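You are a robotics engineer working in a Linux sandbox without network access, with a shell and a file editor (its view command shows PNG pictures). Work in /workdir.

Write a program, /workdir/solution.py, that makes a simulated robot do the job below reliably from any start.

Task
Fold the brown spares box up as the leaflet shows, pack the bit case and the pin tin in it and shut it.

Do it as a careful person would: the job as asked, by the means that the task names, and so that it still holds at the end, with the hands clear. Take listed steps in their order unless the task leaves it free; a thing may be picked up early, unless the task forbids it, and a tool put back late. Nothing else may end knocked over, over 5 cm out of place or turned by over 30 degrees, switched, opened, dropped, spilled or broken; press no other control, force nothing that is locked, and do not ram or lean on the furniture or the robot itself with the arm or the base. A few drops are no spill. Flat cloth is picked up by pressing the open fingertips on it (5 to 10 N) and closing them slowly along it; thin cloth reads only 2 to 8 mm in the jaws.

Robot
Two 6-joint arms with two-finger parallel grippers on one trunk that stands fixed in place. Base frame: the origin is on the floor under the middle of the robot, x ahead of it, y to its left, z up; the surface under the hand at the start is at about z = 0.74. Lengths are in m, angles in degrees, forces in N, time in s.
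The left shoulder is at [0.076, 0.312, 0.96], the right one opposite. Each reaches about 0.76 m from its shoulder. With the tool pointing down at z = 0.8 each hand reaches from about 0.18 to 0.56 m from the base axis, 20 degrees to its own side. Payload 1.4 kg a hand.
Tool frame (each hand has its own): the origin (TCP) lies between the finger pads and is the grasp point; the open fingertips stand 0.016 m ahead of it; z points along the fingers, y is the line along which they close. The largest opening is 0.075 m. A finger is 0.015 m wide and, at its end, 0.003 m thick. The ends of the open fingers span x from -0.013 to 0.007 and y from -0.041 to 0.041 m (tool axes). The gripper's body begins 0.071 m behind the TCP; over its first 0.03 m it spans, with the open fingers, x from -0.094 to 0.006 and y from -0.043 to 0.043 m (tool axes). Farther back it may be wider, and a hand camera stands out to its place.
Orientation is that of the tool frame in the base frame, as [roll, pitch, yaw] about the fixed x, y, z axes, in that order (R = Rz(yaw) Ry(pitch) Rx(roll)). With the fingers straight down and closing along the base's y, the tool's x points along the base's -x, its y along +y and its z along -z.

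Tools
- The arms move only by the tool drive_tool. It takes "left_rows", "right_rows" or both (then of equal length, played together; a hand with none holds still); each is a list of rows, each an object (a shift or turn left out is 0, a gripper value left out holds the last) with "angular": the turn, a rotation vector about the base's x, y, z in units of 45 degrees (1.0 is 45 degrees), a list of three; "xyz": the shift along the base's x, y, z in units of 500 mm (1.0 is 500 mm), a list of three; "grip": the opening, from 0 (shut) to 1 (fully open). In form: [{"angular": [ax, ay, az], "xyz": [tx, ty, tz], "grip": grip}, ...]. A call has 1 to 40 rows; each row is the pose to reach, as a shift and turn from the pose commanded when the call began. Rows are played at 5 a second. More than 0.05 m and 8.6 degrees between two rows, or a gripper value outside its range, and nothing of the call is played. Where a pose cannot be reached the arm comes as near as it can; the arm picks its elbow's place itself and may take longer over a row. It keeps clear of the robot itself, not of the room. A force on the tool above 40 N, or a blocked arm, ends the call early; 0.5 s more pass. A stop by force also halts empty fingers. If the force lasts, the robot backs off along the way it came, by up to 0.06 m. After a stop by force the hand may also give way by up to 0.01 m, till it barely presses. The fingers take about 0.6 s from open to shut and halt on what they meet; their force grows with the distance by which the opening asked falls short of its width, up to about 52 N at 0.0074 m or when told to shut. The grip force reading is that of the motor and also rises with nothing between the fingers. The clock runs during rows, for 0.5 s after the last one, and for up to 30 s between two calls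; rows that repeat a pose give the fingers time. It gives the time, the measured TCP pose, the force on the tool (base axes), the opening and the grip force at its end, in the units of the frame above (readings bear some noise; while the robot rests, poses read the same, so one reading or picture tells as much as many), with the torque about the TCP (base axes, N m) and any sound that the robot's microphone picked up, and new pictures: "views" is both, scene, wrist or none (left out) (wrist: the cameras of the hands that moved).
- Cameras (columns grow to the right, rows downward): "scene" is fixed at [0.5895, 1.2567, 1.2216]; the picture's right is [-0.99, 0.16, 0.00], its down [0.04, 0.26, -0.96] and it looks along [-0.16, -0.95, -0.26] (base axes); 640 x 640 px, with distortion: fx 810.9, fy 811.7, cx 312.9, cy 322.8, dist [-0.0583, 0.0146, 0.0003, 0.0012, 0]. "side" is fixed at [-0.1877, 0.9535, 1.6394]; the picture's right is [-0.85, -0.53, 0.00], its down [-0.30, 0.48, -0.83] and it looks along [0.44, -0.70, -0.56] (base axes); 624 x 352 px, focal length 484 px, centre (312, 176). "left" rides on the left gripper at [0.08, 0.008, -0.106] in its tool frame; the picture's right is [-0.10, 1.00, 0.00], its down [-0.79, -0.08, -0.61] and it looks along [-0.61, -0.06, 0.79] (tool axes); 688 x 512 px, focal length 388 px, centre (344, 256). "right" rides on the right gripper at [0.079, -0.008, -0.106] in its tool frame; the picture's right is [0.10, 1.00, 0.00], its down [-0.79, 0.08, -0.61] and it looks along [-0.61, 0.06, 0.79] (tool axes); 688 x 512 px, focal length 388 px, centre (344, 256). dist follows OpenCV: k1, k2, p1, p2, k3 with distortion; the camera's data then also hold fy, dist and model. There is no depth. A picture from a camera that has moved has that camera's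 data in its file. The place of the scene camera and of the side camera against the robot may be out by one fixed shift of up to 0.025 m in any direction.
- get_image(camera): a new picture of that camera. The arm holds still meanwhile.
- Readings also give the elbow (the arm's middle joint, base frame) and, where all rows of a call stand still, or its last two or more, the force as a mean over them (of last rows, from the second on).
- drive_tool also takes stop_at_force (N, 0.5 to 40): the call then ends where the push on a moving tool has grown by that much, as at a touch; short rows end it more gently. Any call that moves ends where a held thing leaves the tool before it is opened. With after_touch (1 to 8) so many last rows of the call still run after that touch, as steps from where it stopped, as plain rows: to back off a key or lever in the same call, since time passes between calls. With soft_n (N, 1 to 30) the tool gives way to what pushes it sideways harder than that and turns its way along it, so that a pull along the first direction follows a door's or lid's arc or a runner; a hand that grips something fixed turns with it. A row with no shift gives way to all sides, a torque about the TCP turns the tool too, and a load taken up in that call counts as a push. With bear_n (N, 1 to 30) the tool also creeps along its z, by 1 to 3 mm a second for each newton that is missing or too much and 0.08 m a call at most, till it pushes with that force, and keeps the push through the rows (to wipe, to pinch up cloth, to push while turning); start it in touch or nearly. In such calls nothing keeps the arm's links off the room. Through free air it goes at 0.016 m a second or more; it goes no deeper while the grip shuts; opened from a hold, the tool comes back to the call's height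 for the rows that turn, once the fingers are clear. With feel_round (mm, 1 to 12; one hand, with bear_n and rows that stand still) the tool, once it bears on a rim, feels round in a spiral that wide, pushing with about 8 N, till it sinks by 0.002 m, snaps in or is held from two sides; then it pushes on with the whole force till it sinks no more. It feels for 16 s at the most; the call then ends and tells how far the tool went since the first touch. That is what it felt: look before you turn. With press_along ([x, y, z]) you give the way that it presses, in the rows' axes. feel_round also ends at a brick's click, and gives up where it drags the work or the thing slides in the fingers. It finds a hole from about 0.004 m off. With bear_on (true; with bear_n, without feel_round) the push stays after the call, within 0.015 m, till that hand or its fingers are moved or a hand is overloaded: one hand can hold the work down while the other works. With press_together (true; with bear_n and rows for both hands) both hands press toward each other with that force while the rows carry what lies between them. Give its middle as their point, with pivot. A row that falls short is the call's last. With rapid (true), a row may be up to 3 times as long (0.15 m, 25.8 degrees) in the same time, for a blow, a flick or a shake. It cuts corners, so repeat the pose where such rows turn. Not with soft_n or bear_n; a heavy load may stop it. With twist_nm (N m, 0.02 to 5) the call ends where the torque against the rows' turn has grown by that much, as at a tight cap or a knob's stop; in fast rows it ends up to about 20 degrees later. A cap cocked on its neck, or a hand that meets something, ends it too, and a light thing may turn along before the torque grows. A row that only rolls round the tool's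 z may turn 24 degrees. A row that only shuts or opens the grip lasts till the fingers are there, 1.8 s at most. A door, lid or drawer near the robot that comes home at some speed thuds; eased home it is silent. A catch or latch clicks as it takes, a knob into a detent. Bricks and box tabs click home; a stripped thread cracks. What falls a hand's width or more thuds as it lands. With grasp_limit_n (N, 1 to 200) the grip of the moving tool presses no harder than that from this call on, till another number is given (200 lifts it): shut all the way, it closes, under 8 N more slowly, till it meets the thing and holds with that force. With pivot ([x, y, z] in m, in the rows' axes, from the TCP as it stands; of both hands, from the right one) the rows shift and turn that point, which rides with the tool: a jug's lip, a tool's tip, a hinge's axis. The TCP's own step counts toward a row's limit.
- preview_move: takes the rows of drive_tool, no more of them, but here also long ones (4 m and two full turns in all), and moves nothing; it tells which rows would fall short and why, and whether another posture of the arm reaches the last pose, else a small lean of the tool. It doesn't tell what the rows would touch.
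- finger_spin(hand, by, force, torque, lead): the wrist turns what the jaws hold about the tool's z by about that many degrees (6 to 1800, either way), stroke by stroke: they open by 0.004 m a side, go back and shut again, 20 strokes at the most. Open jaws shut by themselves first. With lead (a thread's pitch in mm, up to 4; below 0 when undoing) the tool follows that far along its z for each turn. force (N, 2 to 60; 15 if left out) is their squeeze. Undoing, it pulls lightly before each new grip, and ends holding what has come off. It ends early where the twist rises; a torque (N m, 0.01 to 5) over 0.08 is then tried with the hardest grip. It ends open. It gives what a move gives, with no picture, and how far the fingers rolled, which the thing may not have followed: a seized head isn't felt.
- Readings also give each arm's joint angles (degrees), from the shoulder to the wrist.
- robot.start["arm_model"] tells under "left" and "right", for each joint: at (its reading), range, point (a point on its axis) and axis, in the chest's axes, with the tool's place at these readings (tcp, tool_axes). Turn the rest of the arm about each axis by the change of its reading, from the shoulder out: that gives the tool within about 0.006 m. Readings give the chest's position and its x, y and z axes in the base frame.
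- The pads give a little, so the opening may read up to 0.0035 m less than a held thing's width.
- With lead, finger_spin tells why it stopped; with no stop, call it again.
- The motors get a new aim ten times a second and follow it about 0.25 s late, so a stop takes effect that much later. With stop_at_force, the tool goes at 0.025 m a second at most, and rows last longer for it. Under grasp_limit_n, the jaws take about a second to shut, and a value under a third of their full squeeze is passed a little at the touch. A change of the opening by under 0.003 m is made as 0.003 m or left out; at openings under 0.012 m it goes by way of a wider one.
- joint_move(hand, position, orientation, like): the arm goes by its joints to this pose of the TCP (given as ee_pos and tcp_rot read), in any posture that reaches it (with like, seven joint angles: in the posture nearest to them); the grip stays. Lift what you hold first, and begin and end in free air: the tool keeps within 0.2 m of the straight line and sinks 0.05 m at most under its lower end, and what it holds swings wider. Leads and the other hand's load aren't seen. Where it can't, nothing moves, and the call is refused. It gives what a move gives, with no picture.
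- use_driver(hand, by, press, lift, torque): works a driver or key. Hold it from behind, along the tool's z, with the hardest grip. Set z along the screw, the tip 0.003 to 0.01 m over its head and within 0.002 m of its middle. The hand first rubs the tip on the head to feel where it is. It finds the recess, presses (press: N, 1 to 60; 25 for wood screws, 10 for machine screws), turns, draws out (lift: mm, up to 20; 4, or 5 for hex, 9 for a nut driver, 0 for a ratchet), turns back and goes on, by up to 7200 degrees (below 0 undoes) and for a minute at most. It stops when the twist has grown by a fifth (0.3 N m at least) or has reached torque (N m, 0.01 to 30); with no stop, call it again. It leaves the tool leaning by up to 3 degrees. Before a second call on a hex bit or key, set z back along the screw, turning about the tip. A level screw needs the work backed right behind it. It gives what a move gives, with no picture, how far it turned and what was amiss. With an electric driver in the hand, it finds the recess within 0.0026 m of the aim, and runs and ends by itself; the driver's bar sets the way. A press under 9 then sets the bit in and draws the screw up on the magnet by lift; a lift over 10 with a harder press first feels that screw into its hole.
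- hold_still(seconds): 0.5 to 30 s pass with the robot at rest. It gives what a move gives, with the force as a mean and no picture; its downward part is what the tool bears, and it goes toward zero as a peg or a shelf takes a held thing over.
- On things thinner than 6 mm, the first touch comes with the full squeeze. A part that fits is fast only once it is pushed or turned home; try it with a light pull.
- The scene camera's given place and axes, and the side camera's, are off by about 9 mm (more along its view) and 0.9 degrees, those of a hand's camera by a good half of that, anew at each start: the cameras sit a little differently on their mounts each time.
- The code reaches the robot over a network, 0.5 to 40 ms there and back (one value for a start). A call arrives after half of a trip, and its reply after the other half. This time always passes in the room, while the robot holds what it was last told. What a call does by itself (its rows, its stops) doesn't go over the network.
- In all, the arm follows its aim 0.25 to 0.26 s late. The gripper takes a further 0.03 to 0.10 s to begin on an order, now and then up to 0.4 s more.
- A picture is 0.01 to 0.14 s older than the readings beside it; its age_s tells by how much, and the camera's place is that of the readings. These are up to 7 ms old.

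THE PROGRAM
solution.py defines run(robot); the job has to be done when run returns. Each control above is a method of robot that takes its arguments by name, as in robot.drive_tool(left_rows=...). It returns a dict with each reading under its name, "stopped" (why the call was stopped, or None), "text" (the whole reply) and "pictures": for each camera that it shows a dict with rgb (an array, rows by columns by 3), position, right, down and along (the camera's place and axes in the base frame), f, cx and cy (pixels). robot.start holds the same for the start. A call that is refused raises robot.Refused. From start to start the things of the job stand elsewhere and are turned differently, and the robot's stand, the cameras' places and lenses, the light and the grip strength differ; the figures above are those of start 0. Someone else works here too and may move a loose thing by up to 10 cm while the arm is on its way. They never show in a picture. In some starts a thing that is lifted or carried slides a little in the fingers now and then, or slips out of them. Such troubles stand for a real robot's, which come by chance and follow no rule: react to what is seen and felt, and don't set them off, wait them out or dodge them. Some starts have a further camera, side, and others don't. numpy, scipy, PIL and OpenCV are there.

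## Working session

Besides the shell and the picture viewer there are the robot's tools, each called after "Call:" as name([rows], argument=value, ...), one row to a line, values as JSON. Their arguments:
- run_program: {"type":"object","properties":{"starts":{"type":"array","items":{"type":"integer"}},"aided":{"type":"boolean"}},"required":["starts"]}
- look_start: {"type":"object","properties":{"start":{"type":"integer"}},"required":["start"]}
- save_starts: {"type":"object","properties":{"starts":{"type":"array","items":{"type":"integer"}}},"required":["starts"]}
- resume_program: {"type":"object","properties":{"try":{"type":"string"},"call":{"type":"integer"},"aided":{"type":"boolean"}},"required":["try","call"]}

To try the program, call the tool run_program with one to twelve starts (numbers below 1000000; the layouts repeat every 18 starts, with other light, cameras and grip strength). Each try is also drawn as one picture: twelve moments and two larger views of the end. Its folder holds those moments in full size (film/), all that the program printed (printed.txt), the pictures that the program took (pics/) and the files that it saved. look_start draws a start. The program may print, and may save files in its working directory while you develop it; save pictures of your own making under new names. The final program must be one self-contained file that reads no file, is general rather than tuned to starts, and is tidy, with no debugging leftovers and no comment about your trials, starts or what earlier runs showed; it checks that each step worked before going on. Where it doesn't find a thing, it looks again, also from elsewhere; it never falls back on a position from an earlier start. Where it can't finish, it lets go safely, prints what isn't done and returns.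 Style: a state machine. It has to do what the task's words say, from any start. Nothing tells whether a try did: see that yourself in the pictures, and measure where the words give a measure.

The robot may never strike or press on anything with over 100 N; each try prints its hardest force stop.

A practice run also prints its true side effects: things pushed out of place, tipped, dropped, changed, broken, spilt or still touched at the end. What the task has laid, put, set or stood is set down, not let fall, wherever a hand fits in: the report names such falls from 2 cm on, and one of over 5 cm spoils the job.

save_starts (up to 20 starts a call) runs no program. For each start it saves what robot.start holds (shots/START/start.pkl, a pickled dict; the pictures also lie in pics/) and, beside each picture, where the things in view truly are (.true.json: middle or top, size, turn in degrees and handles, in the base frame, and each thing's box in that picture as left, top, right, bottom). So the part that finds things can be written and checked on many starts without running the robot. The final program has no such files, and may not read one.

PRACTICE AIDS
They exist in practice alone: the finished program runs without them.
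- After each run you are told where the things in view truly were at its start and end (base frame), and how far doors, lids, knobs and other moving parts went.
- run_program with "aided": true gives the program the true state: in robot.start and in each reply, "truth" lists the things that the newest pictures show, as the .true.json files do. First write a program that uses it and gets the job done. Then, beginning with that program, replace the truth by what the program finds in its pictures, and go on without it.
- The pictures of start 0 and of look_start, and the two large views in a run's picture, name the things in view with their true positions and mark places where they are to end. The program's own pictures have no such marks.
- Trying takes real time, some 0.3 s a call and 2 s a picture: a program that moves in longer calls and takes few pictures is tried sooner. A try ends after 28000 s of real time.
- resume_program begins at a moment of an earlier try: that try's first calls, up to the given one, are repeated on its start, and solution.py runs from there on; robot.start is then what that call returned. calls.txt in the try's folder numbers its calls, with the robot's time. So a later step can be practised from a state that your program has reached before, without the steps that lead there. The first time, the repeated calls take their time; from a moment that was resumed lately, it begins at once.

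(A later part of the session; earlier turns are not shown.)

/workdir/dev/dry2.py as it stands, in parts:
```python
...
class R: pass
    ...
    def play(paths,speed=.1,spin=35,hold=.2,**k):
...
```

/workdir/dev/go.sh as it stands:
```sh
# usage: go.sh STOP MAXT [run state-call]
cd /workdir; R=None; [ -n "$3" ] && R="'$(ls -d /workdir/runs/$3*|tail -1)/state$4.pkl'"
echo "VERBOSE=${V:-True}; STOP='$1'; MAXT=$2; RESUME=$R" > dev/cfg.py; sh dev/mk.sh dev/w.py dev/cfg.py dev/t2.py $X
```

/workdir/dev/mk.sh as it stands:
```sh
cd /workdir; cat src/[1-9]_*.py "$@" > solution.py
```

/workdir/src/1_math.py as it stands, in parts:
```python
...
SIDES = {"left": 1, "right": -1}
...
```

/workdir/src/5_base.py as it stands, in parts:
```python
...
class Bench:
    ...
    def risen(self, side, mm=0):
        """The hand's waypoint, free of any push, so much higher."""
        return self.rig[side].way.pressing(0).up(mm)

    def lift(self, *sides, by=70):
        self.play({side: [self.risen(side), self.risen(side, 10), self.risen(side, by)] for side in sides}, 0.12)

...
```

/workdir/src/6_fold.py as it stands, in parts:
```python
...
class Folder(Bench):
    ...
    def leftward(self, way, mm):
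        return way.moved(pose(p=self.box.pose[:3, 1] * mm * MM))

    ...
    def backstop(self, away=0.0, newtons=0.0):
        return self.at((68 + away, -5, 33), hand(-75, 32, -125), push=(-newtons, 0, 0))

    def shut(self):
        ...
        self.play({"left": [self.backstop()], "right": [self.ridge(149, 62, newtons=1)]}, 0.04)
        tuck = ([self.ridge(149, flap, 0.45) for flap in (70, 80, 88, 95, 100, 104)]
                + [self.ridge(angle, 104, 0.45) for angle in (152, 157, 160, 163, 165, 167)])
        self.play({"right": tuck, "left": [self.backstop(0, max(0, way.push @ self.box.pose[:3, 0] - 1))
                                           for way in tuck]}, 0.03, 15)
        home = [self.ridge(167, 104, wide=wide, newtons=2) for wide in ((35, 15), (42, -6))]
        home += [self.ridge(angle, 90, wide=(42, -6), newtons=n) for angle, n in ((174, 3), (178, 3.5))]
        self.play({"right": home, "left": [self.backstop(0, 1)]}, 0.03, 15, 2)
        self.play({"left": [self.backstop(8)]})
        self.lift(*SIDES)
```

Call:
resume_program(try="098_start59", call=333, aided=true)

```text
start 59: the program ran to its end; ended at 792 s after 47 calls; force stops 0; side effects: none; picture: runs/100_start59/film.png
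truly, at the start (base frame, m): brown spares box middle [0.348, -0.004, 0.741], turned -66.0 degrees; bit case middle [0.534, -0.186, 0.749], turned 158.0 degrees; brown spares box inside top [0.35, -0.003, 0.743], turned -66.0 degrees; pin tin middle [0.512, 0.21, 0.749], turned -118.0 degrees; box leaflet middle [0.539, -0.505, 0.873], turned -90.0 degrees; brown spares box right front ear middle [0.317, -0.142, 0.741], turned to -0.0 degrees (shut 90.0, open 0.0); brown spares box left back ear middle [0.377, 0.133, 0.741], turned to 0.0 degrees (shut 90.0, open 0.0); brown spares box left lid wing middle [0.455, 0.157, 0.741], turned to 0.0 degrees (shut 90.0, open 0.0); brown spares box left side middle [0.302, 0.099, 0.741], turned to 0.0 degrees (shut 90.0, open 0.0)
truly, at the end (base frame, m): brown spares box middle [0.335, 0.102, 0.741], turned -85.0 degrees; brown spares box inside top [0.336, 0.102, 0.743], turned -85.0 degrees; pin tin middle [0.331, 0.137, 0.752], turned -173.0 degrees; brown spares box left side middle [0.327, 0.193, 0.763], turned to 91.3 degrees (shut 90.0, open 0.0); brown spares box left lid wing middle [0.332, 0.188, 0.767], turned to 95.8 degrees (shut 90.0, open 0.0); brown spares box wall top middle [0.277, 0.097, 0.785], turned to 77.9 degrees (shut 90.0, open 0.0); brown spares box lid middle [0.342, 0.103, 0.783], turned to 94.7 degrees (shut 90.0, open 0.0); brown spares box inner wall middle [0.28, 0.097, 0.765], turned to 100.9 degrees (shut 90.0, open 0.0); brown spares box front wall middle [0.273, 0.096, 0.763], turned to 89.5 degrees (shut 90.0, open 0.0); brown spares box lid flap middle [0.285, 0.098, 0.763], turned to 84.9 degrees (shut 90.0, open 0.0); brown spares box back wall middle [0.397, 0.108, 0.763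], turned to 87.2 degrees (shut 90.0, open 0.0); box leaflet middle [0.539, -0.505, 0.873], turned -90.0 degrees; brown spares box right lid wing middle [0.348, 0.017, 0.767], turned to 93.4 degrees (shut 90.0, open 0.0); brown spares box right side middle [0.343, 0.011, 0.763], turned to 89.5 degrees (shut 90.0, open 0.0)
truly, parts that move: brown spares box right front ear turns from 90 (shut) to 0 (open) degrees: -0 at the start, -0 to 89.6 on the way, 89.6 at the end; brown spares box left back ear turns from 90 (shut) to 0 (open) degrees: 0 at the start, 0 to 90.5 on the way, 89.4 at the end; brown spares box left lid wing turns from 90 (shut) to 0 (open) degrees: 0 at the start, 0 to 165.3 on the way, 95.8 at the end; brown spares box left side turns from 90 (shut) to 0 (open) degrees: 0 at the start, 0 to 91.4 on the way, 91.3 at the end; brown spares box right lid wing turns from 90 (shut) to 0 (open) degrees: 92 at the start, 92 to 163.8 on the way, 93.4 at the end; brown spares box right side turns from 90 (shut) to 0 (open) degrees: 88.6 at the start, 88.5 to 89.5 on the way, 89.5 at the end; brown spares box lid flap turns from 90 (shut) to 0 (open) degrees: 61.9 at the start, 37.3 to 104.7 on the way, 84.9 at the end; brown spares box wall top turns from 90 (shut) to 0 (open) degrees: 77.9 at the start, 77.9 to 77.9 on the way, 77.9 at the end
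calls 380 real 127 troubles 2 The box is folded, packed and shut.
```

```bash
cd /workdir; cat runs/100*/log.txt | cut -c1-175
```

```text
== #333 t=694 real=0 bc [348.1  65.4] err[-2.8  4.7] 1 pt [337.5 137.2] err[-3.1  3.7] -0
shut the lid
  #334 l [-54.8  78.5 107.2] F[1 0 1] w3.5/0  box[-2 -0 -0]
  #336 l [-56.3  78.6  54.5] F[1 1 0] w3.5/0 r [146.6  -5.3 111.1] F[-1 -1  0] w74.5/0  box[-2 -0 -0]
  #337 l [-58.2  79.2  46.3] F[-2  0 15] w4.1/3  box[-2 -0 -0]
  #338 r [ 10.8  -4.7 108.2] F[2 0 2] w71.8/1 l=54 box[-2 -0 -0]
  #339 l=37 box[-2 -0 -0]
  trouble: the lid has stuck
  #341 l [-55.7  72.1  53.7] F[0 0 0] w19.7/0  box[-2 -0 -0]
  #342 l [-57.1  99.4 116.6] F[0 1 0] w19.7/0 bw=46 box[-2 -0 -0]
   refine 410 0.96
  #348 t=723 saw [339.9 103.7] 6.4 box[-2 0 0] back=46/46 lid=36/37 flap=62/62 
== #348 t=723 real=37 bc [347.4  64. ] err[-2.1  4.9] -1 pt [337.5 137.2] err[-3.1  3.7] -0
square the wings
  #349 l [ 94.2 143.1 107.3] F[-1 -1  0] w34.8/0 r [  94.1 -143.2  106.8] F[0 0 0] w34.8/0  box[-2 0 0]
  #351 l [ 92.1 118.5  88.5] F[0 0 0] w34.8/0 r [  92.  -117.7   87.5] F[-2 -1  0] w34.8/0  box[-2 0 0]
  #352 >> stopped in row 14 (left hand): the held thing left the tool; the commanded pose is now the measured one []
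  #353 l [97.5 61.3 90.5] F[1 9 0] w10.3/2 r [ 96.  -64.   90.2] F[-1 -9  0] w10.0/2 bw=42 llw=165 lf=37 rlw=164 box[-4 3 0]
  #354 l [ 84.3 110.3 134. ] F[-3 -1  0] w56.7/0 r [  84.2 -110.7  133.1] F[1 0 0] w57.0/0 llw=96 lf=49 rlw=95 box[-2 2 0]
   refine 389 0.99
  #357 t=740 saw [338.5 105.2] 6.1 box[-1 0 1]  
== #357 t=740 real=62 bc [347.4  64.4] err[-2.1  5.5] -2 pt [334.8 135.4] err[-1.2  4.3] -1
shut the lid
  #358 l [-56.5  76.8 107.2] F[0 0 0] w4.9/0  box[-1 0 1]
  #360 l [-54.9  76.2  54.9] F[ 0 -1 -1] w4.9/0 r [133.4  -2.6 117.7] F[ 0 -1 -1] w72.1/0  box[-1 0 1]
  #361 l [-58.4  77.9  46.6] F[-1  0 15] w5.1/2  box[-1 0 1]
  #362 r [  1.   -2.9 103.9] F[1 0 1] w72.1/0 l=55 box[-1 0 1]
  #363 l [-59.  113.3  86. ] F[ 0  0 -2] w4.9/0 r [-5.9 -3.9 98.6] F[-1 -2  0] w72.1/0 bw=87 l=58 box[-2 1 1]
  #364 l [ -0.1 148.1 120.3] F[-1 -2  0] w0.0/42 r [-14.3  -4.3  89.1] F[2 0 1] w72.1/0 bw=90 l=62 box[-2 1 1]
  #365 l [79.9 -7.5 34.1] F[-2  1  0] w0.0/41  box[-2 1 1]
  #366 l [66.4 -6.7 32. ] F[ 1 -1  0] w0.0/42 r [-17.1  -5.7  93.6] F[-2  0  1] w39.7/0 bw=86 l=65 lf=62 box[-6 -0 -0]
  #367 r [-24.6  -5.4  70.5] F[-3  0  1] w31.3/1 l [65.2 -6.8 32.5] F[ 2  0 -1] w0.0/42 lbe=89 l=82 lf=105 rbe=89 rlw=93 box[-4 -0 -0]
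  #368 r [-27.5  -5.2  47. ] F[ 2 -1  2] w40.8/0 l [63.2 -6.8 33.2] F[1 1 0] w0.0/42 bw=88 l=94 lf=86 rbe=91 box[-6 -0 -0]
  #369 l [76.4 -6.5 34.1] F[-1  0  0] w0.0/41  box[-6 -0 -0]
  #370 l [ 75.4  -5.4 101.4] F[0 0 0] w0.0/42 r [-28.   -4.3 118. ] F[ 0 -1  0] w40.8/0  box[-6 -0 -0]
  #371 >> None ['left hand out of reach, approached as far as the arm can: row 8 (row 8: the arm would meet the other arm; short by 0.013 m and 5.0 degrees)']
  trouble: the left hand fell short
   refine 315 1.0
  #379 t=788 saw [334.6 104.7] 5.1 box[-2 0 0] back=87/87 lid=92/95 flap=87/85 
The box is folded, packed and shut.
```

```bash
cd /workdir; python3 - <<'E'
p='src/6_fold.py'; s=open(p).read()
s=s.replace('''        self.play({"left": [self.backstop(8)]})
        self.lift(*SIDES)
''','''        self.play({"left": [self.backstop(8)]})
        self.lift(*SIDES)
        self.play({side: [self.leftward(self.risen(side), 60 * e)] for side, e in SIDES.items()}, 0.15)
''')
open(p,'w').write(s)
E
timeout 500 python3 dev/dry2.py q 1 2>&1 | tail -5; V=False sh dev/go.sh '' 6
```

```text
1  move the pin tin out of  carry left [350. 390.] 17  vias 0 t14 cpu0.3
1  pack the bit case tow right [ 350. -110.]  vias 0 t526 cpu0.6
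1  pack the bit case carry right [344.3  70.3] -173  vias 0 t542 cpu0.3
1  pack the pin tin carry left [335.5 141.7] 7 deck=21#3 vias 0 t560 cpu0.3
```

Call:
run_program(starts=[73,78,79,81,82,85,88,89,76,80,86,74], aided=true)

```text
start 73: the program ran to its end; ended at 796 s after 390 calls; force stops 0; side effects: none; picture: runs/101_start73/film.png
truly, at the start (base frame, m): brown spares box middle [0.407, -0.049, 0.741], turned -94.0 degrees; bit case middle [0.448, -0.266, 0.749], turned -175.0 degrees; brown spares box inside top [0.409, -0.049, 0.743], turned -94.0 degrees; pin tin middle [0.47, 0.129, 0.749], turned 23.0 degrees; brown spares box right front ear middle [0.315, -0.157, 0.741], turned to -0.0 degrees (shut 90.0, open 0.0); brown spares box right side middle [0.4, -0.162, 0.741], turned to 0.0 degrees (shut 90.0, open 0.0); brown spares box right back ear middle [0.482, -0.167, 0.741], turned to 0.0 degrees (shut 90.0, open 0.0); brown spares box front wall middle [0.324, -0.044, 0.741], turned to -0.0 degrees (shut 90.0, open 0.0); brown spares box wall top middle [0.299, -0.042, 0.741], turned to -0.0 degrees (shut 90.0, open 0.0); brown spares box inner wall middle [0.275, -0.041, 0.741], turned to 0.0 degrees (shut 90.0, open 0.0); brown spares box back wall middle [0.49, -0.055, 0.741], turned to -0.0 degrees (shut 90.0, open 0.0); brown spares box right lid wing middle [0.564, -0.162, 0.741], turned to 0.0 degrees (shut 90.0, open 0.0); brown spares box lid middle [0.568, -0.06, 0.741], turned to -0.0 degrees (shut 90.0, open 0.0); brown spares box left front ear middle [0.329, 0.069, 0.741], turned to -0.0 degrees (shut 90.0, open 0.0); brown spares box left side middle [0.414, 0.064, 0.741], turned to 0.0 degrees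 (shut 90.0, open 0.0); brown spares box left back ear middle [0.497, 0.058, 0.741], turned to 0.0 degrees (shut 90.0, open 0.0)
truly, at the end (base frame, m): brown spares box middle [0.325, 0.106, 0.741], turned -84.0 degrees; bit case middle [0.328, 0.073, 0.752], turned -174.0 degrees; brown spares box inside top [0.326, 0.107, 0.743], turned -84.0 degrees; pin tin middle [0.322, 0.144, 0.752], turned 5.0 degrees; brown spares box left side middle [0.315, 0.198, 0.763], turned to 89.8 degrees (shut 90.0, open 0.0); brown spares box left lid wing middle [0.321, 0.193, 0.766], turned to 90.7 degrees (shut 90.0, open 0.0); brown spares box wall top middle [0.267, 0.1, 0.785], turned to 77.2 degrees (shut 90.0, open 0.0); brown spares box left back ear middle [0.376, 0.18, 0.763], turned to 89.3 degrees (shut 90.0, open 0.0); brown spares box lid middle [0.332, 0.107, 0.782], turned to 95.5 degrees (shut 90.0, open 0.0); brown spares box inner wall middle [0.27, 0.101, 0.765], turned to 101.6 degrees (shut 90.0, open 0.0); brown spares box front wall middle [0.263, 0.1, 0.763], turned to 89.5 degrees (shut 90.0, open 0.0); brown spares box lid flap middle [0.275, 0.101, 0.762], turned to 84.0 degrees (shut 90.0, open 0.0); brown spares box back wall middle [0.387, 0.113, 0.763], turned to 87.3 degrees (shut 90.0, open 0.0); brown spares box right front ear middle [0.274, 0.037, 0.762], turned to 89.6 degrees (shut 90.0, open 0.0); brown spares box right back ear middle [0.39, 0.047, 0.762], turned to 89.4 degrees (shut 90.0, open 0.0); brown spares box right side middle [0.335, 0.016, 0.763], turned to 91.6 degrees (shut 90.0, open 0.0)
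truly, parts that move: brown spares box right front ear turns from 90 (shut) to 0 (open) degrees: -0 at the start, -4.1 to 155.8 on the way, 89.6 at the end; brown spares box right side turns from 90 (shut) to 0 (open) degrees: 0 at the start, 0 to 136.4 on the way, 91.6 at the end; brown spares box right back ear turns from 90 (shut) to 0 (open) degrees: 0 at the start, -4.1 to 160.9 on the way, 89.4 at the end; brown spares box front wall turns from 90 (shut) to 0 (open) degrees: -0 at the start, -0 to 91.2 on the way, 89.5 at the end; brown spares box wall top turns from 90 (shut) to 0 (open) degrees: -0 at the start, -0 to 87.5 on the way, 77.2 at the end; brown spares box inner wall turns from 90 (shut) to 0 (open) degrees: 0 at the start, 0 to 110.9 on the way, 101.6 at the end; brown spares box back wall turns from 90 (shut) to 0 (open) degrees: -0 at the start, -0.7 to 90.6 on the way, 87.3 at the end; brown spares box right lid wing turns from 90 (shut) to 0 (open) degrees: 0 at the start, 0 to 162.4 on the way, 90.8 at the end
calls 390 real 1133 troubles 0 The box is folded, packed and shut.

start 78: the program ran to its end; ended at 776 s after 374 calls; force stops 0; side effects: none; picture: runs/101_start78/film.png
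truly, at the start (base frame, m): brown spares box middle [0.332, -0.014, 0.741], turned -87.0 degrees; bit case middle [0.641, -0.097, 0.749], turned -43.0 degrees; brown spares box inside top [0.334, -0.014, 0.743], turned -87.0 degrees; pin tin middle [0.457, 0.258, 0.749], turned -36.0 degrees; brown spares box right side middle [0.337, -0.127, 0.741], turned to 0.0 degrees (shut 90.0, open 0.0); brown spares box right front ear middle [0.252, -0.131, 0.741], turned to -0.0 degrees (shut 90.0, open 0.0); brown spares box right back ear middle [0.42, -0.123, 0.741], turned to 0.0 degrees (shut 90.0, open 0.0); brown spares box front wall middle [0.249, -0.018, 0.741], turned to -0.0 degrees (shut 90.0, open 0.0); brown spares box wall top middle [0.224, -0.019, 0.741], turned to -0.0 degrees (shut 90.0, open 0.0); brown spares box back wall middle [0.415, -0.01, 0.741], turned to -0.0 degrees (shut 90.0, open 0.0); brown spares box inner wall middle [0.2, -0.02, 0.741], turned to 0.0 degrees (shut 90.0, open 0.0); brown spares box right lid wing middle [0.5, -0.109, 0.741], turned to 0.0 degrees (shut 90.0, open 0.0); brown spares box lid middle [0.493, -0.007, 0.741], turned to -0.0 degrees (shut 90.0, open 0.0); brown spares box left side middle [0.327, 0.099, 0.741], turned to 0.0 degrees (shut 90.0, open 0.0); brown spares box left front ear middle [0.242, 0.095, 0.741], turned to -0.0 degrees (shut 90.0, open 0.0); brown spares box left back ear middle [0.409, 0.102, 0.741], turned to 0.0 degrees (shut 90.0, open 0.0)
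truly, at the end (base frame, m): brown spares box middle [0.339, 0.102, 0.741], turned -84.0 degrees; bit case middle [0.341, 0.067, 0.752], turned -174.0 degrees; brown spares box inside top [0.341, 0.102, 0.743], turned -84.0 degrees; pin tin middle [0.332, 0.138, 0.752], turned 6.0 degrees; brown spares box left side middle [0.329, 0.193, 0.763], turned to 90.6 degrees (shut 90.0, open 0.0); brown spares box left lid wing middle [0.334, 0.188, 0.766], turned to 94.7 degrees (shut 90.0, open 0.0); brown spares box left front ear middle [0.274, 0.159, 0.763], turned to 89.6 degrees (shut 90.0, open 0.0); brown spares box wall top middle [0.281, 0.095, 0.785], turned to 79.2 degrees (shut 90.0, open 0.0); brown spares box left back ear middle [0.39, 0.175, 0.763], turned to 89.4 degrees (shut 90.0, open 0.0); brown spares box lid middle [0.346, 0.103, 0.782], turned to 95.6 degrees (shut 90.0, open 0.0); brown spares box inner wall middle [0.285, 0.096, 0.765], turned to 99.7 degrees (shut 90.0, open 0.0); brown spares box front wall middle [0.278, 0.095, 0.763], turned to 89.4 degrees (shut 90.0, open 0.0); brown spares box lid flap middle [0.289, 0.096, 0.762], turned to 84.0 degrees (shut 90.0, open 0.0); brown spares box back wall middle [0.401, 0.109, 0.763], turned to 87.3 degrees (shut 90.0, open 0.0); box leaflet middle [0.559, -0.41, 0.873], turned -100.0 degrees; brown spares box right front ear middle [0.288, 0.031, 0.763], turned to 89.6 degrees (shut 90.0, open 0.0)
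truly, parts that move: brown spares box right side turns from 90 (shut) to 0 (open) degrees: 0 at the start, 0 to 136.3 on the way, 89.7 at the end; brown spares box right front ear turns from 90 (shut) to 0 (open) degrees: -0 at the start, -4 to 152.5 on the way, 89.6 at the end; brown spares box right back ear turns from 90 (shut) to 0 (open) degrees: 0 at the start, -3.9 to 161.2 on the way, 89.7 at the end; brown spares box front wall turns from 90 (shut) to 0 (open) degrees: -0 at the start, -0 to 91.3 on the way, 89.4 at the end; brown spares box wall top turns from 90 (shut) to 0 (open) degrees: -0 at the start, -0 to 89.3 on the way, 79.2 at the end; brown spares box back wall turns from 90 (shut) to 0 (open) degrees: -0 at the start, -0.7 to 90.5 on the way, 87.3 at the end; brown spares box inner wall turns from 90 (shut) to 0 (open) degrees: 0 at the start, 0 to 109 on the way, 99.7 at the end; brown spares box right lid wing turns from 90 (shut) to 0 (open) degrees: 0 at the start, -0.1 to 167.1 on the way, 92.7 at the end
calls 374 real 1129 troubles 0 The box is folded, packed and shut.

start 79: the program ran to its end; ended at 757 s after 363 calls; force stops 0; side effects: none; picture: runs/101_start79/film.png
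truly, at the start (base frame, m): brown spares box middle [0.336, 0.039, 0.741], turned -94.0 degrees; bit case middle [0.237, -0.151, 0.749], turned 40.0 degrees; brown spares box inside top [0.338, 0.039, 0.743], turned -94.0 degrees; pin tin middle [0.475, 0.345, 0.749], turned -90.0 degrees; brown spares box right side middle [0.328, -0.074, 0.741], turned to 0.0 degrees (shut 90.0, open 0.0); brown spares box right back ear middle [0.41, -0.08, 0.741], turned to 0.0 degrees (shut 90.0, open 0.0); brown spares box right front ear middle [0.243, -0.067, 0.741], turned to -0.0 degrees (shut 90.0, open 0.0); brown spares box back wall middle [0.419, 0.033, 0.741], turned to -0.0 degrees (shut 90.0, open 0.0); brown spares box front wall middle [0.253, 0.046, 0.741], turned to -0.0 degrees (shut 90.0, open 0.0); brown spares box right lid wing middle [0.492, -0.076, 0.741], turned to 0.0 degrees (shut 90.0, open 0.0); brown spares box wall top middle [0.229, 0.048, 0.741], turned to -0.0 degrees (shut 90.0, open 0.0); brown spares box inner wall middle [0.204, 0.05, 0.741], turned to 0.0 degrees (shut 90.0, open 0.0); brown spares box lid middle [0.497, 0.027, 0.741], turned to -0.0 degrees (shut 90.0, open 0.0); brown spares box left side middle [0.345, 0.152, 0.741], turned to 0.0 degrees (shut 90.0, open 0.0); brown spares box left back ear middle [0.428, 0.145, 0.741], turned to 0.0 degrees (shut 90.0, open 0.0); brown spares box left front ear middle [0.26, 0.159, 0.741], turned to -0.0 degrees (shut 90.0, open 0.0)
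truly, at the end (base frame, m): brown spares box middle [0.339, 0.111, 0.741], turned -83.0 degrees; bit case middle [0.345, 0.079, 0.752], turned 8.0 degrees; brown spares box inside top [0.34, 0.112, 0.743], turned -83.0 degrees; pin tin middle [0.334, 0.148, 0.752], turned -174.0 degrees; brown spares box left side middle [0.327, 0.202, 0.763], turned to 89.5 degrees (shut 90.0, open 0.0); brown spares box left lid wing middle [0.332, 0.197, 0.767], turned to 92.9 degrees (shut 90.0, open 0.0); brown spares box left front ear middle [0.272, 0.168, 0.763], turned to 89.5 degrees (shut 90.0, open 0.0); brown spares box wall top middle [0.281, 0.104, 0.785], turned to 78.6 degrees (shut 90.0, open 0.0); brown spares box left back ear middle [0.388, 0.186, 0.763], turned to 89.8 degrees (shut 90.0, open 0.0); box leaflet middle [0.514, -0.372, 0.873], turned -92.0 degrees; brown spares box lid middle [0.346, 0.112, 0.782], turned to 94.8 degrees (shut 90.0, open 0.0); brown spares box inner wall middle [0.284, 0.104, 0.765], turned to 100.3 degrees (shut 90.0, open 0.0); brown spares box front wall middle [0.277, 0.103, 0.763], turned to 89.4 degrees (shut 90.0, open 0.0); brown spares box lid flap middle [0.289, 0.105, 0.763], turned to 84.8 degrees (shut 90.0, open 0.0); brown spares box back wall middle [0.401, 0.12, 0.763], turned to 87.3 degrees (shut 90.0, open 0.0); brown spares box right front ear middle [0.289, 0.04, 0.763], turned to 89.5 degrees (shut 90.0, open 0.0)
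truly, parts that move: brown spares box right side turns from 90 (shut) to 0 (open) degrees: 0 at the start, 0 to 136.8 on the way, 89.5 at the end; brown spares box right back ear turns from 90 (shut) to 0 (open) degrees: 0 at the start, -5 to 160.4 on the way, 89.7 at the end; brown spares box right front ear turns from 90 (shut) to 0 (open) degrees: -0 at the start, -5 to 153 on the way, 89.5 at the end; brown spares box back wall turns from 90 (shut) to 0 (open) degrees: -0 at the start, -0.7 to 90.6 on the way, 87.3 at the end; brown spares box front wall turns from 90 (shut) to 0 (open) degrees: -0 at the start, -0 to 91.1 on the way, 89.4 at the end; brown spares box right lid wing turns from 90 (shut) to 0 (open) degrees: 0 at the start, 0 to 169 on the way, 93.8 at the end; brown spares box wall top turns from 90 (shut) to 0 (open) degrees: -0 at the start, -0 to 89.9 on the way, 78.6 at the end; brown spares box inner wall turns from 90 (shut) to 0 (open) degrees: 0 at the start, 0 to 111 on the way, 100.3 at the end
calls 363 real 1063 troubles 0 The box is folded, packed and shut.

start 81: the program ran to its end; ended at 768 s after 369 calls; force stops 0; side effects: none; picture: runs/101_start81/film.png
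truly, at the start (base frame, m): brown spares box middle [0.481, -0.033, 0.741], turned -76.0 degrees; bit case middle [0.406, -0.235, 0.749], turned -4.0 degrees; brown spares box inside top [0.482, -0.032, 0.743], turned -76.0 degrees; pin tin middle [0.521, 0.17, 0.749], turned 159.0 degrees; brown spares box inner wall middle [0.352, -0.065, 0.741], turned to 0.0 degrees (shut 90.0, open 0.0); brown spares box wall top middle [0.376, -0.059, 0.741], turned to -0.0 degrees (shut 90.0, open 0.0); brown spares box right front ear middle [0.425, -0.163, 0.741], turned to -0.0 degrees (shut 90.0, open 0.0); brown spares box front wall middle [0.4, -0.053, 0.741], turned to -0.0 degrees (shut 90.0, open 0.0); brown spares box right side middle [0.508, -0.143, 0.741], turned to 0.0 degrees (shut 90.0, open 0.0); brown spares box left front ear middle [0.371, 0.056, 0.741], turned to -0.0 degrees (shut 90.0, open 0.0); brown spares box left side middle [0.453, 0.077, 0.741], turned to 0.0 degrees (shut 90.0, open 0.0); brown spares box right back ear middle [0.588, -0.122, 0.741], turned to 0.0 degrees (shut 90.0, open 0.0); brown spares box back wall middle [0.561, -0.013, 0.741], turned to -0.0 degrees (shut 90.0, open 0.0); brown spares box left back ear middle [0.534, 0.097, 0.741], turned to 0.0 degrees (shut 90.0, open 0.0); brown spares box right lid wing middle [0.664, -0.093, 0.741], turned to 0.0 degrees (shut 90.0, open 0.0); brown spares box lid middle [0.637, 0.006, 0.741], turned to -0.0 degrees (shut 90.0, open 0.0)
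truly, at the end (base frame, m): brown spares box middle [0.33, 0.106, 0.741], turned -84.0 degrees; bit case middle [0.335, 0.069, 0.752], turned 7.0 degrees; pin tin middle [0.326, 0.144, 0.752], turned -175.0 degrees; brown spares box left side middle [0.32, 0.197, 0.763], turned to 89.4 degrees (shut 90.0, open 0.0); brown spares box left lid wing middle [0.325, 0.192, 0.767], turned to 92.4 degrees (shut 90.0, open 0.0); brown spares box left front ear middle [0.265, 0.163, 0.763], turned to 89.6 degrees (shut 90.0, open 0.0); brown spares box wall top middle [0.272, 0.099, 0.785], turned to 77.1 degrees (shut 90.0, open 0.0); brown spares box left back ear middle [0.38, 0.179, 0.763], turned to 89.3 degrees (shut 90.0, open 0.0); brown spares box lid middle [0.337, 0.107, 0.783], turned to 94.2 degrees (shut 90.0, open 0.0); brown spares box inner wall middle [0.275, 0.1, 0.765], turned to 101.7 degrees (shut 90.0, open 0.0); brown spares box lid flap middle [0.28, 0.1, 0.765], turned to 85.3 degrees (shut 90.0, open 0.0); brown spares box front wall middle [0.268, 0.099, 0.763], turned to 89.5 degrees (shut 90.0, open 0.0); brown spares box back wall middle [0.392, 0.113, 0.763], turned to 87.2 degrees (shut 90.0, open 0.0); brown spares box right front ear middle [0.279, 0.035, 0.763], turned to 89.6 degrees (shut 90.0, open 0.0); brown spares box right lid wing middle [0.344, 0.02, 0.767], turned to 90.6 degrees (shut 90.0, open 0.0); brown spares box right side middle [0.34, 0.015, 0.763], turned to 89.4 degrees (shut 90.0, open 0.0)
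truly, parts that move: brown spares box inner wall turns from 90 (shut) to 0 (open) degrees: 0 at the start, 0 to 111 on the way, 101.7 at the end; brown spares box wall top turns from 90 (shut) to 0 (open) degrees: -0 at the start, -0 to 81.1 on the way, 77.1 at the end; brown spares box right front ear turns from 90 (shut) to 0 (open) degrees: -0 at the start, -2.5 to 158.3 on the way, 89.6 at the end; brown spares box front wall turns from 90 (shut) to 0 (open) degrees: -0 at the start, -0 to 91.5 on the way, 89.5 at the end; brown spares box right side turns from 90 (shut) to 0 (open) degrees: 0 at the start, 0 to 135.6 on the way, 89.4 at the end; brown spares box left front ear turns from 90 (shut) to 0 (open) degrees: -0 at the start, -2.4 to 155 on the way, 89.6 at the end; brown spares box left side turns from 90 (shut) to 0 (open) degrees: 0 at the start, -0.1 to 135.5 on the way, 89.4 at the end; brown spares box right back ear turns from 90 (shut) to 0 (open) degrees: 0 at the start, -2.5 to 163.7 on the way, 89.4 at the end
calls 369 real 1137 troubles 0 The box is folded, packed and shut.

start 82: the program ran to its end; ended at 762 s after 371 calls; force stops 0; side effects: none; picture: runs/101_start82/film.png
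truly, at the start (base frame, m): brown spares box middle [0.317, -0.077, 0.741], turned -65.0 degrees; bit case middle [0.457, -0.245, 0.749], turned -25.0 degrees; brown spares box inside top [0.319, -0.076, 0.743], turned -65.0 degrees; pin tin middle [0.342, 0.172, 0.749], turned 87.0 degrees; brown spares box right side middle [0.365, -0.18, 0.741], turned to 0.0 degrees (shut 90.0, open 0.0); brown spares box left side middle [0.269, 0.026, 0.741], turned to 0.0 degrees (shut 90.0, open 0.0); brown spares box left back ear middle [0.344, 0.06, 0.741], turned to 0.0 degrees (shut 90.0, open 0.0); brown spares box right back ear middle [0.439, -0.145, 0.741], turned to 0.0 degrees (shut 90.0, open 0.0); brown spares box right front ear middle [0.287, -0.215, 0.741], turned to -0.0 degrees (shut 90.0, open 0.0); brown spares box left front ear middle [0.192, -0.01, 0.741], turned to -0.0 degrees (shut 90.0, open 0.0); brown spares box left lid wing middle [0.423, 0.085, 0.741], turned to 0.0 degrees (shut 90.0, open 0.0); brown spares box back wall middle [0.393, -0.042, 0.741], turned to -0.0 degrees (shut 90.0, open 0.0); brown spares box right lid wing middle [0.509, -0.101, 0.741], turned to 0.0 degrees (shut 90.0, open 0.0); brown spares box front wall middle [0.241, -0.112, 0.741], turned to -0.0 degrees (shut 90.0, open 0.0); brown spares box wall top middle [0.219, -0.122, 0.741], turned to -0.0 degrees (shut 90.0, open 0.0); brown spares box inner wall middle [0.197, -0.133, 0.741], turned to 0.0 degrees (shut 90.0, open 0.0)
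truly, at the end (base frame, m): brown spares box middle [0.35, 0.101, 0.741], turned -84.0 degrees; brown spares box inside top [0.352, 0.101, 0.743], turned -84.0 degrees; pin tin middle [0.348, 0.137, 0.752], turned 6.0 degrees; brown spares box left side middle [0.34, 0.192, 0.763], turned to 90.4 degrees (shut 90.0, open 0.0); brown spares box left lid wing middle [0.345, 0.187, 0.766], turned to 93.8 degrees (shut 90.0, open 0.0); brown spares box left front ear middle [0.285, 0.158, 0.763], turned to 89.6 degrees (shut 90.0, open 0.0); brown spares box wall top middle [0.292, 0.094, 0.785], turned to 76.6 degrees (shut 90.0, open 0.0); brown spares box left back ear middle [0.4, 0.174, 0.763], turned to 89.4 degrees (shut 90.0, open 0.0); brown spares box lid middle [0.357, 0.102, 0.782], turned to 95.0 degrees (shut 90.0, open 0.0); brown spares box inner wall middle [0.295, 0.095, 0.765], turned to 102.2 degrees (shut 90.0, open 0.0); brown spares box front wall middle [0.288, 0.094, 0.763], turned to 89.5 degrees (shut 90.0, open 0.0); brown spares box lid flap middle [0.3, 0.095, 0.763], turned to 84.5 degrees (shut 90.0, open 0.0); box leaflet middle [0.493, -0.524, 0.873], turned -104.0 degrees; brown spares box back wall middle [0.412, 0.108, 0.763], turned to 87.2 degrees (shut 90.0, open 0.0); brown spares box right front ear middle [0.299, 0.03, 0.763], turned to 89.6 degrees (shut 90.0, open 0.0); brown spares box right lid wing middle [0.365, 0.015, 0.766], turned to 88.0 degrees (shut 90.0, open 0.0)
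truly, parts that move: brown spares box right side turns from 90 (shut) to 0 (open) degrees: 0 at the start, -0.1 to 135.6 on the way, 89.6 at the end; brown spares box left side turns from 90 (shut) to 0 (open) degrees: 0 at the start, -0.1 to 134.9 on the way, 90.4 at the end; brown spares box left back ear turns from 90 (shut) to 0 (open) degrees: 0 at the start, -1.3 to 162.4 on the way, 89.4 at the end; brown spares box right back ear turns from 90 (shut) to 0 (open) degrees: 0 at the start, -2.6 to 160.6 on the way, 89.7 at the end; brown spares box right front ear turns from 90 (shut) to 0 (open) degrees: -0 at the start, -2.6 to 156 on the way, 89.6 at the end; brown spares box left front ear turns from 90 (shut) to 0 (open) degrees: -0 at the start, -1.3 to 149.3 on the way, 89.6 at the end; brown spares box left lid wing turns from 90 (shut) to 0 (open) degrees: 0 at the start, -0.4 to 169 on the way, 93.8 at the end; brown spares box back wall turns from 90 (shut) to 0 (open) degrees: -0 at the start, -0.5 to 90.6 on the way, 87.2 at the end
calls 371 real 1116 troubles 0 The box is folded, packed and shut.

start 85: the program ran to its end; ended at 776 s after 376 calls; force stops 1, the hardest at 40 N; side effects: none; picture: runs/101_start85/film.png
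truly, at the start (base frame, m): brown spares box middle [0.371, 0.125, 0.741], turned -70.0 degrees; bit case middle [0.317, -0.242, 0.749], turned 148.0 degrees; brown spares box inside top [0.373, 0.125, 0.743], turned -70.0 degrees; pin tin middle [0.371, 0.335, 0.749], turned 25.0 degrees; brown spares box right front ear middle [0.33, -0.011, 0.741], turned to -0.0 degrees (shut 90.0, open 0.0); brown spares box left side middle [0.332, 0.231, 0.741], turned to 0.0 degrees (shut 90.0, open 0.0); brown spares box inner wall middle [0.247, 0.079, 0.741], turned to 0.0 degrees (shut 90.0, open 0.0); brown spares box wall top middle [0.27, 0.087, 0.741], turned to -0.0 degrees (shut 90.0, open 0.0); brown spares box left front ear middle [0.252, 0.201, 0.741], turned to -0.0 degrees (shut 90.0, open 0.0); brown spares box front wall middle [0.293, 0.096, 0.741], turned to -0.0 degrees (shut 90.0, open 0.0); brown spares box left back ear middle [0.409, 0.259, 0.741], turned to 0.0 degrees (shut 90.0, open 0.0); brown spares box right side middle [0.41, 0.019, 0.741], turned to 0.0 degrees (shut 90.0, open 0.0); brown spares box back wall middle [0.449, 0.154, 0.741], turned to -0.0 degrees (shut 90.0, open 0.0); brown spares box left lid wing middle [0.489, 0.278, 0.741], turned to 0.0 degrees (shut 90.0, open 0.0); brown spares box right back ear middle [0.488, 0.047, 0.741], turned to 0.0 degrees (shut 90.0, open 0.0); brown spares box lid middle [0.522, 0.181, 0.741], turned to -0.0 degrees (shut 90.0, open 0.0)
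truly, at the end (base frame, m): brown spares box middle [0.338, 0.107, 0.741], turned -83.0 degrees; bit case middle [0.344, 0.072, 0.752], turned -171.0 degrees; pin tin middle [0.332, 0.144, 0.752], turned 8.0 degrees; brown spares box left side middle [0.327, 0.198, 0.763], turned to 90.8 degrees (shut 90.0, open 0.0); brown spares box left lid wing middle [0.332, 0.193, 0.766], turned to 94.0 degrees (shut 90.0, open 0.0); brown spares box wall top middle [0.28, 0.1, 0.785], turned to 77.9 degrees (shut 90.0, open 0.0); brown spares box left back ear middle [0.388, 0.181, 0.763], turned to 89.4 degrees (shut 90.0, open 0.0); brown spares box lid middle [0.345, 0.108, 0.782], turned to 94.9 degrees (shut 90.0, open 0.0); brown spares box inner wall middle [0.284, 0.1, 0.765], turned to 100.9 degrees (shut 90.0, open 0.0); brown spares box front wall middle [0.277, 0.099, 0.763], turned to 89.5 degrees (shut 90.0, open 0.0); brown spares box lid flap middle [0.288, 0.101, 0.763], turned to 84.6 degrees (shut 90.0, open 0.0); box leaflet middle [0.543, -0.431, 0.873], turned -92.0 degrees; brown spares box back wall middle [0.4, 0.115, 0.763], turned to 87.2 degrees (shut 90.0, open 0.0); brown spares box right lid wing middle [0.354, 0.022, 0.766], turned to 91.7 degrees (shut 90.0, open 0.0); brown spares box right back ear middle [0.405, 0.048, 0.763], turned to 89.8 degrees (shut 90.0, open 0.0); brown spares box right side middle [0.35, 0.016, 0.763], turned to 89.6 degrees (shut 90.0, open 0.0)
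truly, parts that move: brown spares box right front ear turns from 90 (shut) to 0 (open) degrees: -0 at the start, -2.7 to 159 on the way, 89.6 at the end; brown spares box left side turns from 90 (shut) to 0 (open) degrees: 0 at the start, -0.1 to 135.1 on the way, 90.8 at the end; brown spares box inner wall turns from 90 (shut) to 0 (open) degrees: 0 at the start, 0 to 109 on the way, 100.9 at the end; brown spares box wall top turns from 90 (shut) to 0 (open) degrees: -0 at the start, -0 to 83.5 on the way, 77.9 at the end; brown spares box left front ear turns from 90 (shut) to 0 (open) degrees: -0 at the start, -1.6 to 150.9 on the way, 89.6 at the end; brown spares box front wall turns from 90 (shut) to 0 (open) degrees: -0 at the start, -0 to 91.4 on the way, 89.5 at the end; brown spares box left back ear turns from 90 (shut) to 0 (open) degrees: 0 at the start, -1.6 to 161.4 on the way, 89.4 at the end; brown spares box right side turns from 90 (shut) to 0 (open) degrees: 0 at the start, -0.1 to 135.7 on the way, 89.6 at the end
calls 376 real 1081 troubles 2 The box is folded, packed and shut.

start 88: the program ran to its end; ended at 776 s after 377 calls; force stops 0; side effects: none; picture: runs/101_start88/film.png
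truly, at the start (base frame, m): brown spares box middle [0.354, -0.075, 0.741], turned -67.0 degrees; bit case middle [0.644, -0.127, 0.749], turned -88.0 degrees; brown spares box inside top [0.356, -0.075, 0.743], turned -67.0 degrees; pin tin middle [0.542, 0.185, 0.749], turned -17.0 degrees; brown spares box right front ear middle [0.319, -0.213, 0.741], turned to -0.0 degrees (shut 90.0, open 0.0); brown spares box wall top middle [0.255, -0.117, 0.741], turned to -0.0 degrees (shut 90.0, open 0.0); brown spares box inner wall middle [0.232, -0.127, 0.741], turned to 0.0 degrees (shut 90.0, open 0.0); brown spares box front wall middle [0.278, -0.108, 0.741], turned to -0.0 degrees (shut 90.0, open 0.0); brown spares box right side middle [0.398, -0.18, 0.741], turned to 0.0 degrees (shut 90.0, open 0.0); brown spares box left front ear middle [0.232, -0.004, 0.741], turned to -0.0 degrees (shut 90.0, open 0.0); brown spares box right back ear middle [0.474, -0.148, 0.741], turned to 0.0 degrees (shut 90.0, open 0.0); brown spares box back wall middle [0.431, -0.043, 0.741], turned to -0.0 degrees (shut 90.0, open 0.0); brown spares box left side middle [0.311, 0.029, 0.741], turned to 0.0 degrees (shut 90.0, open 0.0); brown spares box left back ear middle [0.387, 0.061, 0.741], turned to 0.0 degrees (shut 90.0, open 0.0); brown spares box right lid wing middle [0.545, -0.107, 0.741], turned to 0.0 degrees (shut 90.0, open 0.0); brown spares box lid middle [0.503, -0.013, 0.741], turned to -0.0 degrees (shut 90.0, open 0.0)
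truly, at the end (base frame, m): brown spares box middle [0.327, 0.102, 0.741], turned -83.0 degrees; bit case middle [0.329, 0.066, 0.752], turned -173.0 degrees; brown spares box inside top [0.328, 0.102, 0.743], turned -83.0 degrees; pin tin middle [0.323, 0.14, 0.752], turned 7.0 degrees; brown spares box left side middle [0.316, 0.192, 0.763], turned to 91.2 degrees (shut 90.0, open 0.0); brown spares box left lid wing middle [0.321, 0.188, 0.767], turned to 91.9 degrees (shut 90.0, open 0.0); brown spares box left front ear middle [0.261, 0.158, 0.762], turned to 89.6 degrees (shut 90.0, open 0.0); brown spares box wall top middle [0.269, 0.095, 0.785], turned to 77.3 degrees (shut 90.0, open 0.0); brown spares box left back ear middle [0.377, 0.175, 0.762], turned to 89.4 degrees (shut 90.0, open 0.0); brown spares box lid middle [0.334, 0.103, 0.783], turned to 94.5 degrees (shut 90.0, open 0.0); brown spares box inner wall middle [0.272, 0.095, 0.765], turned to 101.5 degrees (shut 90.0, open 0.0); brown spares box front wall middle [0.265, 0.094, 0.763], turned to 89.5 degrees (shut 90.0, open 0.0); brown spares box lid flap middle [0.277, 0.096, 0.764], turned to 85.1 degrees (shut 90.0, open 0.0); brown spares box back wall middle [0.389, 0.109, 0.763], turned to 87.2 degrees (shut 90.0, open 0.0); brown spares box right front ear middle [0.276, 0.031, 0.763], turned to 89.6 degrees (shut 90.0, open 0.0); box leaflet middle [0.561, -0.465, 0.873], turned -92.0 degrees
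truly, parts that move: brown spares box right front ear turns from 90 (shut) to 0 (open) degrees: -0 at the start, -3.5 to 154.3 on the way, 89.6 at the end; brown spares box wall top turns from 90 (shut) to 0 (open) degrees: -0 at the start, -0 to 83.8 on the way, 77.3 at the end; brown spares box inner wall turns from 90 (shut) to 0 (open) degrees: 0 at the start, 0 to 110.2 on the way, 101.5 at the end; brown spares box front wall turns from 90 (shut) to 0 (open) degrees: -0 at the start, -0 to 91.1 on the way, 89.5 at the end; brown spares box right side turns from 90 (shut) to 0 (open) degrees: 0 at the start, -0.1 to 136.1 on the way, 89.5 at the end; brown spares box left front ear turns from 90 (shut) to 0 (open) degrees: -0 at the start, -1.7 to 151 on the way, 89.6 at the end; brown spares box right back ear turns from 90 (shut) to 0 (open) degrees: 0 at the start, -3.5 to 162.6 on the way, 90 at the end; brown spares box back wall turns from 90 (shut) to 0 (open) degrees: -0 at the start, -0.7 to 90.6 on the way, 87.2 at the end
calls 377 real 1085 troubles 0 The box is folded, packed and shut.

start 89: the program ran to its end; ended at 741 s after 364 calls; force stops 0; side effects: none; picture: runs/101_start89/film.png
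truly, at the start (base frame, m): brown spares box middle [0.468, 0.057, 0.741], turned -62.0 degrees; bit case middle [0.561, -0.224, 0.749], turned 20.0 degrees; brown spares box inside top [0.47, 0.058, 0.743], turned -62.0 degrees; pin tin middle [0.419, 0.22, 0.749], turned 113.0 degrees; brown spares box left front ear middle [0.339, 0.116, 0.741], turned to -0.0 degrees (shut 90.0, open 0.0); brown spares box left side middle [0.414, 0.157, 0.741], turned to 0.0 degrees (shut 90.0, open 0.0); brown spares box left back ear middle [0.487, 0.196, 0.741], turned to 0.0 degrees (shut 90.0, open 0.0); box leaflet middle [0.624, -0.506, 0.873], turned -92.0 degrees; brown spares box front wall middle [0.395, 0.018, 0.741], turned to -0.0 degrees (shut 90.0, open 0.0); brown spares box wall top middle [0.373, 0.006, 0.741], turned to -0.0 degrees (shut 90.0, open 0.0); brown spares box inner wall middle [0.351, -0.005, 0.741], turned to 0.0 degrees (shut 90.0, open 0.0); brown spares box left lid wing middle [0.564, 0.226, 0.741], turned to 0.0 degrees (shut 90.0, open 0.0); brown spares box back wall middle [0.541, 0.097, 0.741], turned to -0.0 degrees (shut 90.0, open 0.0); brown spares box lid middle [0.61, 0.134, 0.741], turned to -0.0 degrees (shut 90.0, open 0.0); brown spares box right front ear middle [0.447, -0.082, 0.741], turned to -0.0 degrees (shut 90.0, open 0.0); brown spares box right side middle [0.522, -0.042, 0.741], turned to 0.0 degrees (shut 90.0, open 0.0)
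truly, at the end (base frame, m): brown spares box middle [0.334, 0.1, 0.741], turned -83.0 degrees; bit case middle [0.34, 0.066, 0.752], turned 6.0 degrees; brown spares box inside top [0.336, 0.1, 0.743], turned -83.0 degrees; pin tin middle [0.33, 0.137, 0.752], turned -174.0 degrees; brown spares box left side middle [0.323, 0.191, 0.763], turned to 89.3 degrees (shut 90.0, open 0.0); brown spares box left lid wing middle [0.328, 0.186, 0.768], turned to 91.8 degrees (shut 90.0, open 0.0); brown spares box left front ear middle [0.268, 0.157, 0.763], turned to 89.6 degrees (shut 90.0, open 0.0); brown spares box wall top middle [0.276, 0.093, 0.785], turned to 76.3 degrees (shut 90.0, open 0.0); brown spares box left back ear middle [0.384, 0.174, 0.763], turned to 90.1 degrees (shut 90.0, open 0.0); brown spares box lid middle [0.341, 0.101, 0.783], turned to 93.6 degrees (shut 90.0, open 0.0); brown spares box inner wall middle [0.28, 0.093, 0.765], turned to 102.4 degrees (shut 90.0, open 0.0); brown spares box lid flap middle [0.284, 0.094, 0.765], turned to 86.0 degrees (shut 90.0, open 0.0); brown spares box front wall middle [0.273, 0.092, 0.763], turned to 89.5 degrees (shut 90.0, open 0.0); brown spares box back wall middle [0.396, 0.107, 0.763], turned to 87.5 degrees (shut 90.0, open 0.0); brown spares box right lid wing middle [0.349, 0.013, 0.768], turned to 87.4 degrees (shut 90.0, open 0.0); brown spares box right back ear middle [0.4, 0.04, 0.763], turned to 90.1 degrees (shut 90.0, open 0.0)
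truly, parts that move: brown spares box left front ear turns from 90 (shut) to 0 (open) degrees: -0 at the start, -1.6 to 157.1 on the way, 89.6 at the end; brown spares box left side turns from 90 (shut) to 0 (open) degrees: 0 at the start, -0.1 to 135.1 on the way, 89.3 at the end; brown spares box left back ear turns from 90 (shut) to 0 (open) degrees: 0 at the start, -1.6 to 163.2 on the way, 90.1 at the end; brown spares box front wall turns from 90 (shut) to 0 (open) degrees: -0 at the start, -0 to 91.5 on the way, 89.5 at the end; brown spares box wall top turns from 90 (shut) to 0 (open) degrees: -0 at the start, -0 to 80.9 on the way, 76.3 at the end; brown spares box inner wall turns from 90 (shut) to 0 (open) degrees: 0 at the start, 0 to 109.8 on the way, 102.4 at the end; brown spares box left lid wing turns from 90 (shut) to 0 (open) degrees: 0 at the start, -0.5 to 166.3 on the way, 91.8 at the end; brown spares box back wall turns from 90 (shut) to 0 (open) degrees: -0 at the start, -0.7 to 88.5 on the way, 87.5 at the end
calls 364 real 1018 troubles 1 The box is folded, packed and shut.

start 76: the program ran to its end; ended at 774 s after 367 calls; force stops 0; side effects: none; picture: runs/101_start76/film.png
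truly, at the start (base frame, m): brown spares box middle [0.465, -0.073, 0.741], turned -85.0 degrees; bit case middle [0.621, -0.22, 0.749], turned -168.0 degrees; brown spares box inside top [0.466, -0.073, 0.743], turned -85.0 degrees; pin tin middle [0.529, 0.251, 0.749], turned -38.0 degrees; box leaflet middle [0.626, -0.512, 0.873], turned -91.0 degrees; brown spares box right front ear middle [0.39, -0.194, 0.741], turned to -0.0 degrees (shut 90.0, open 0.0)
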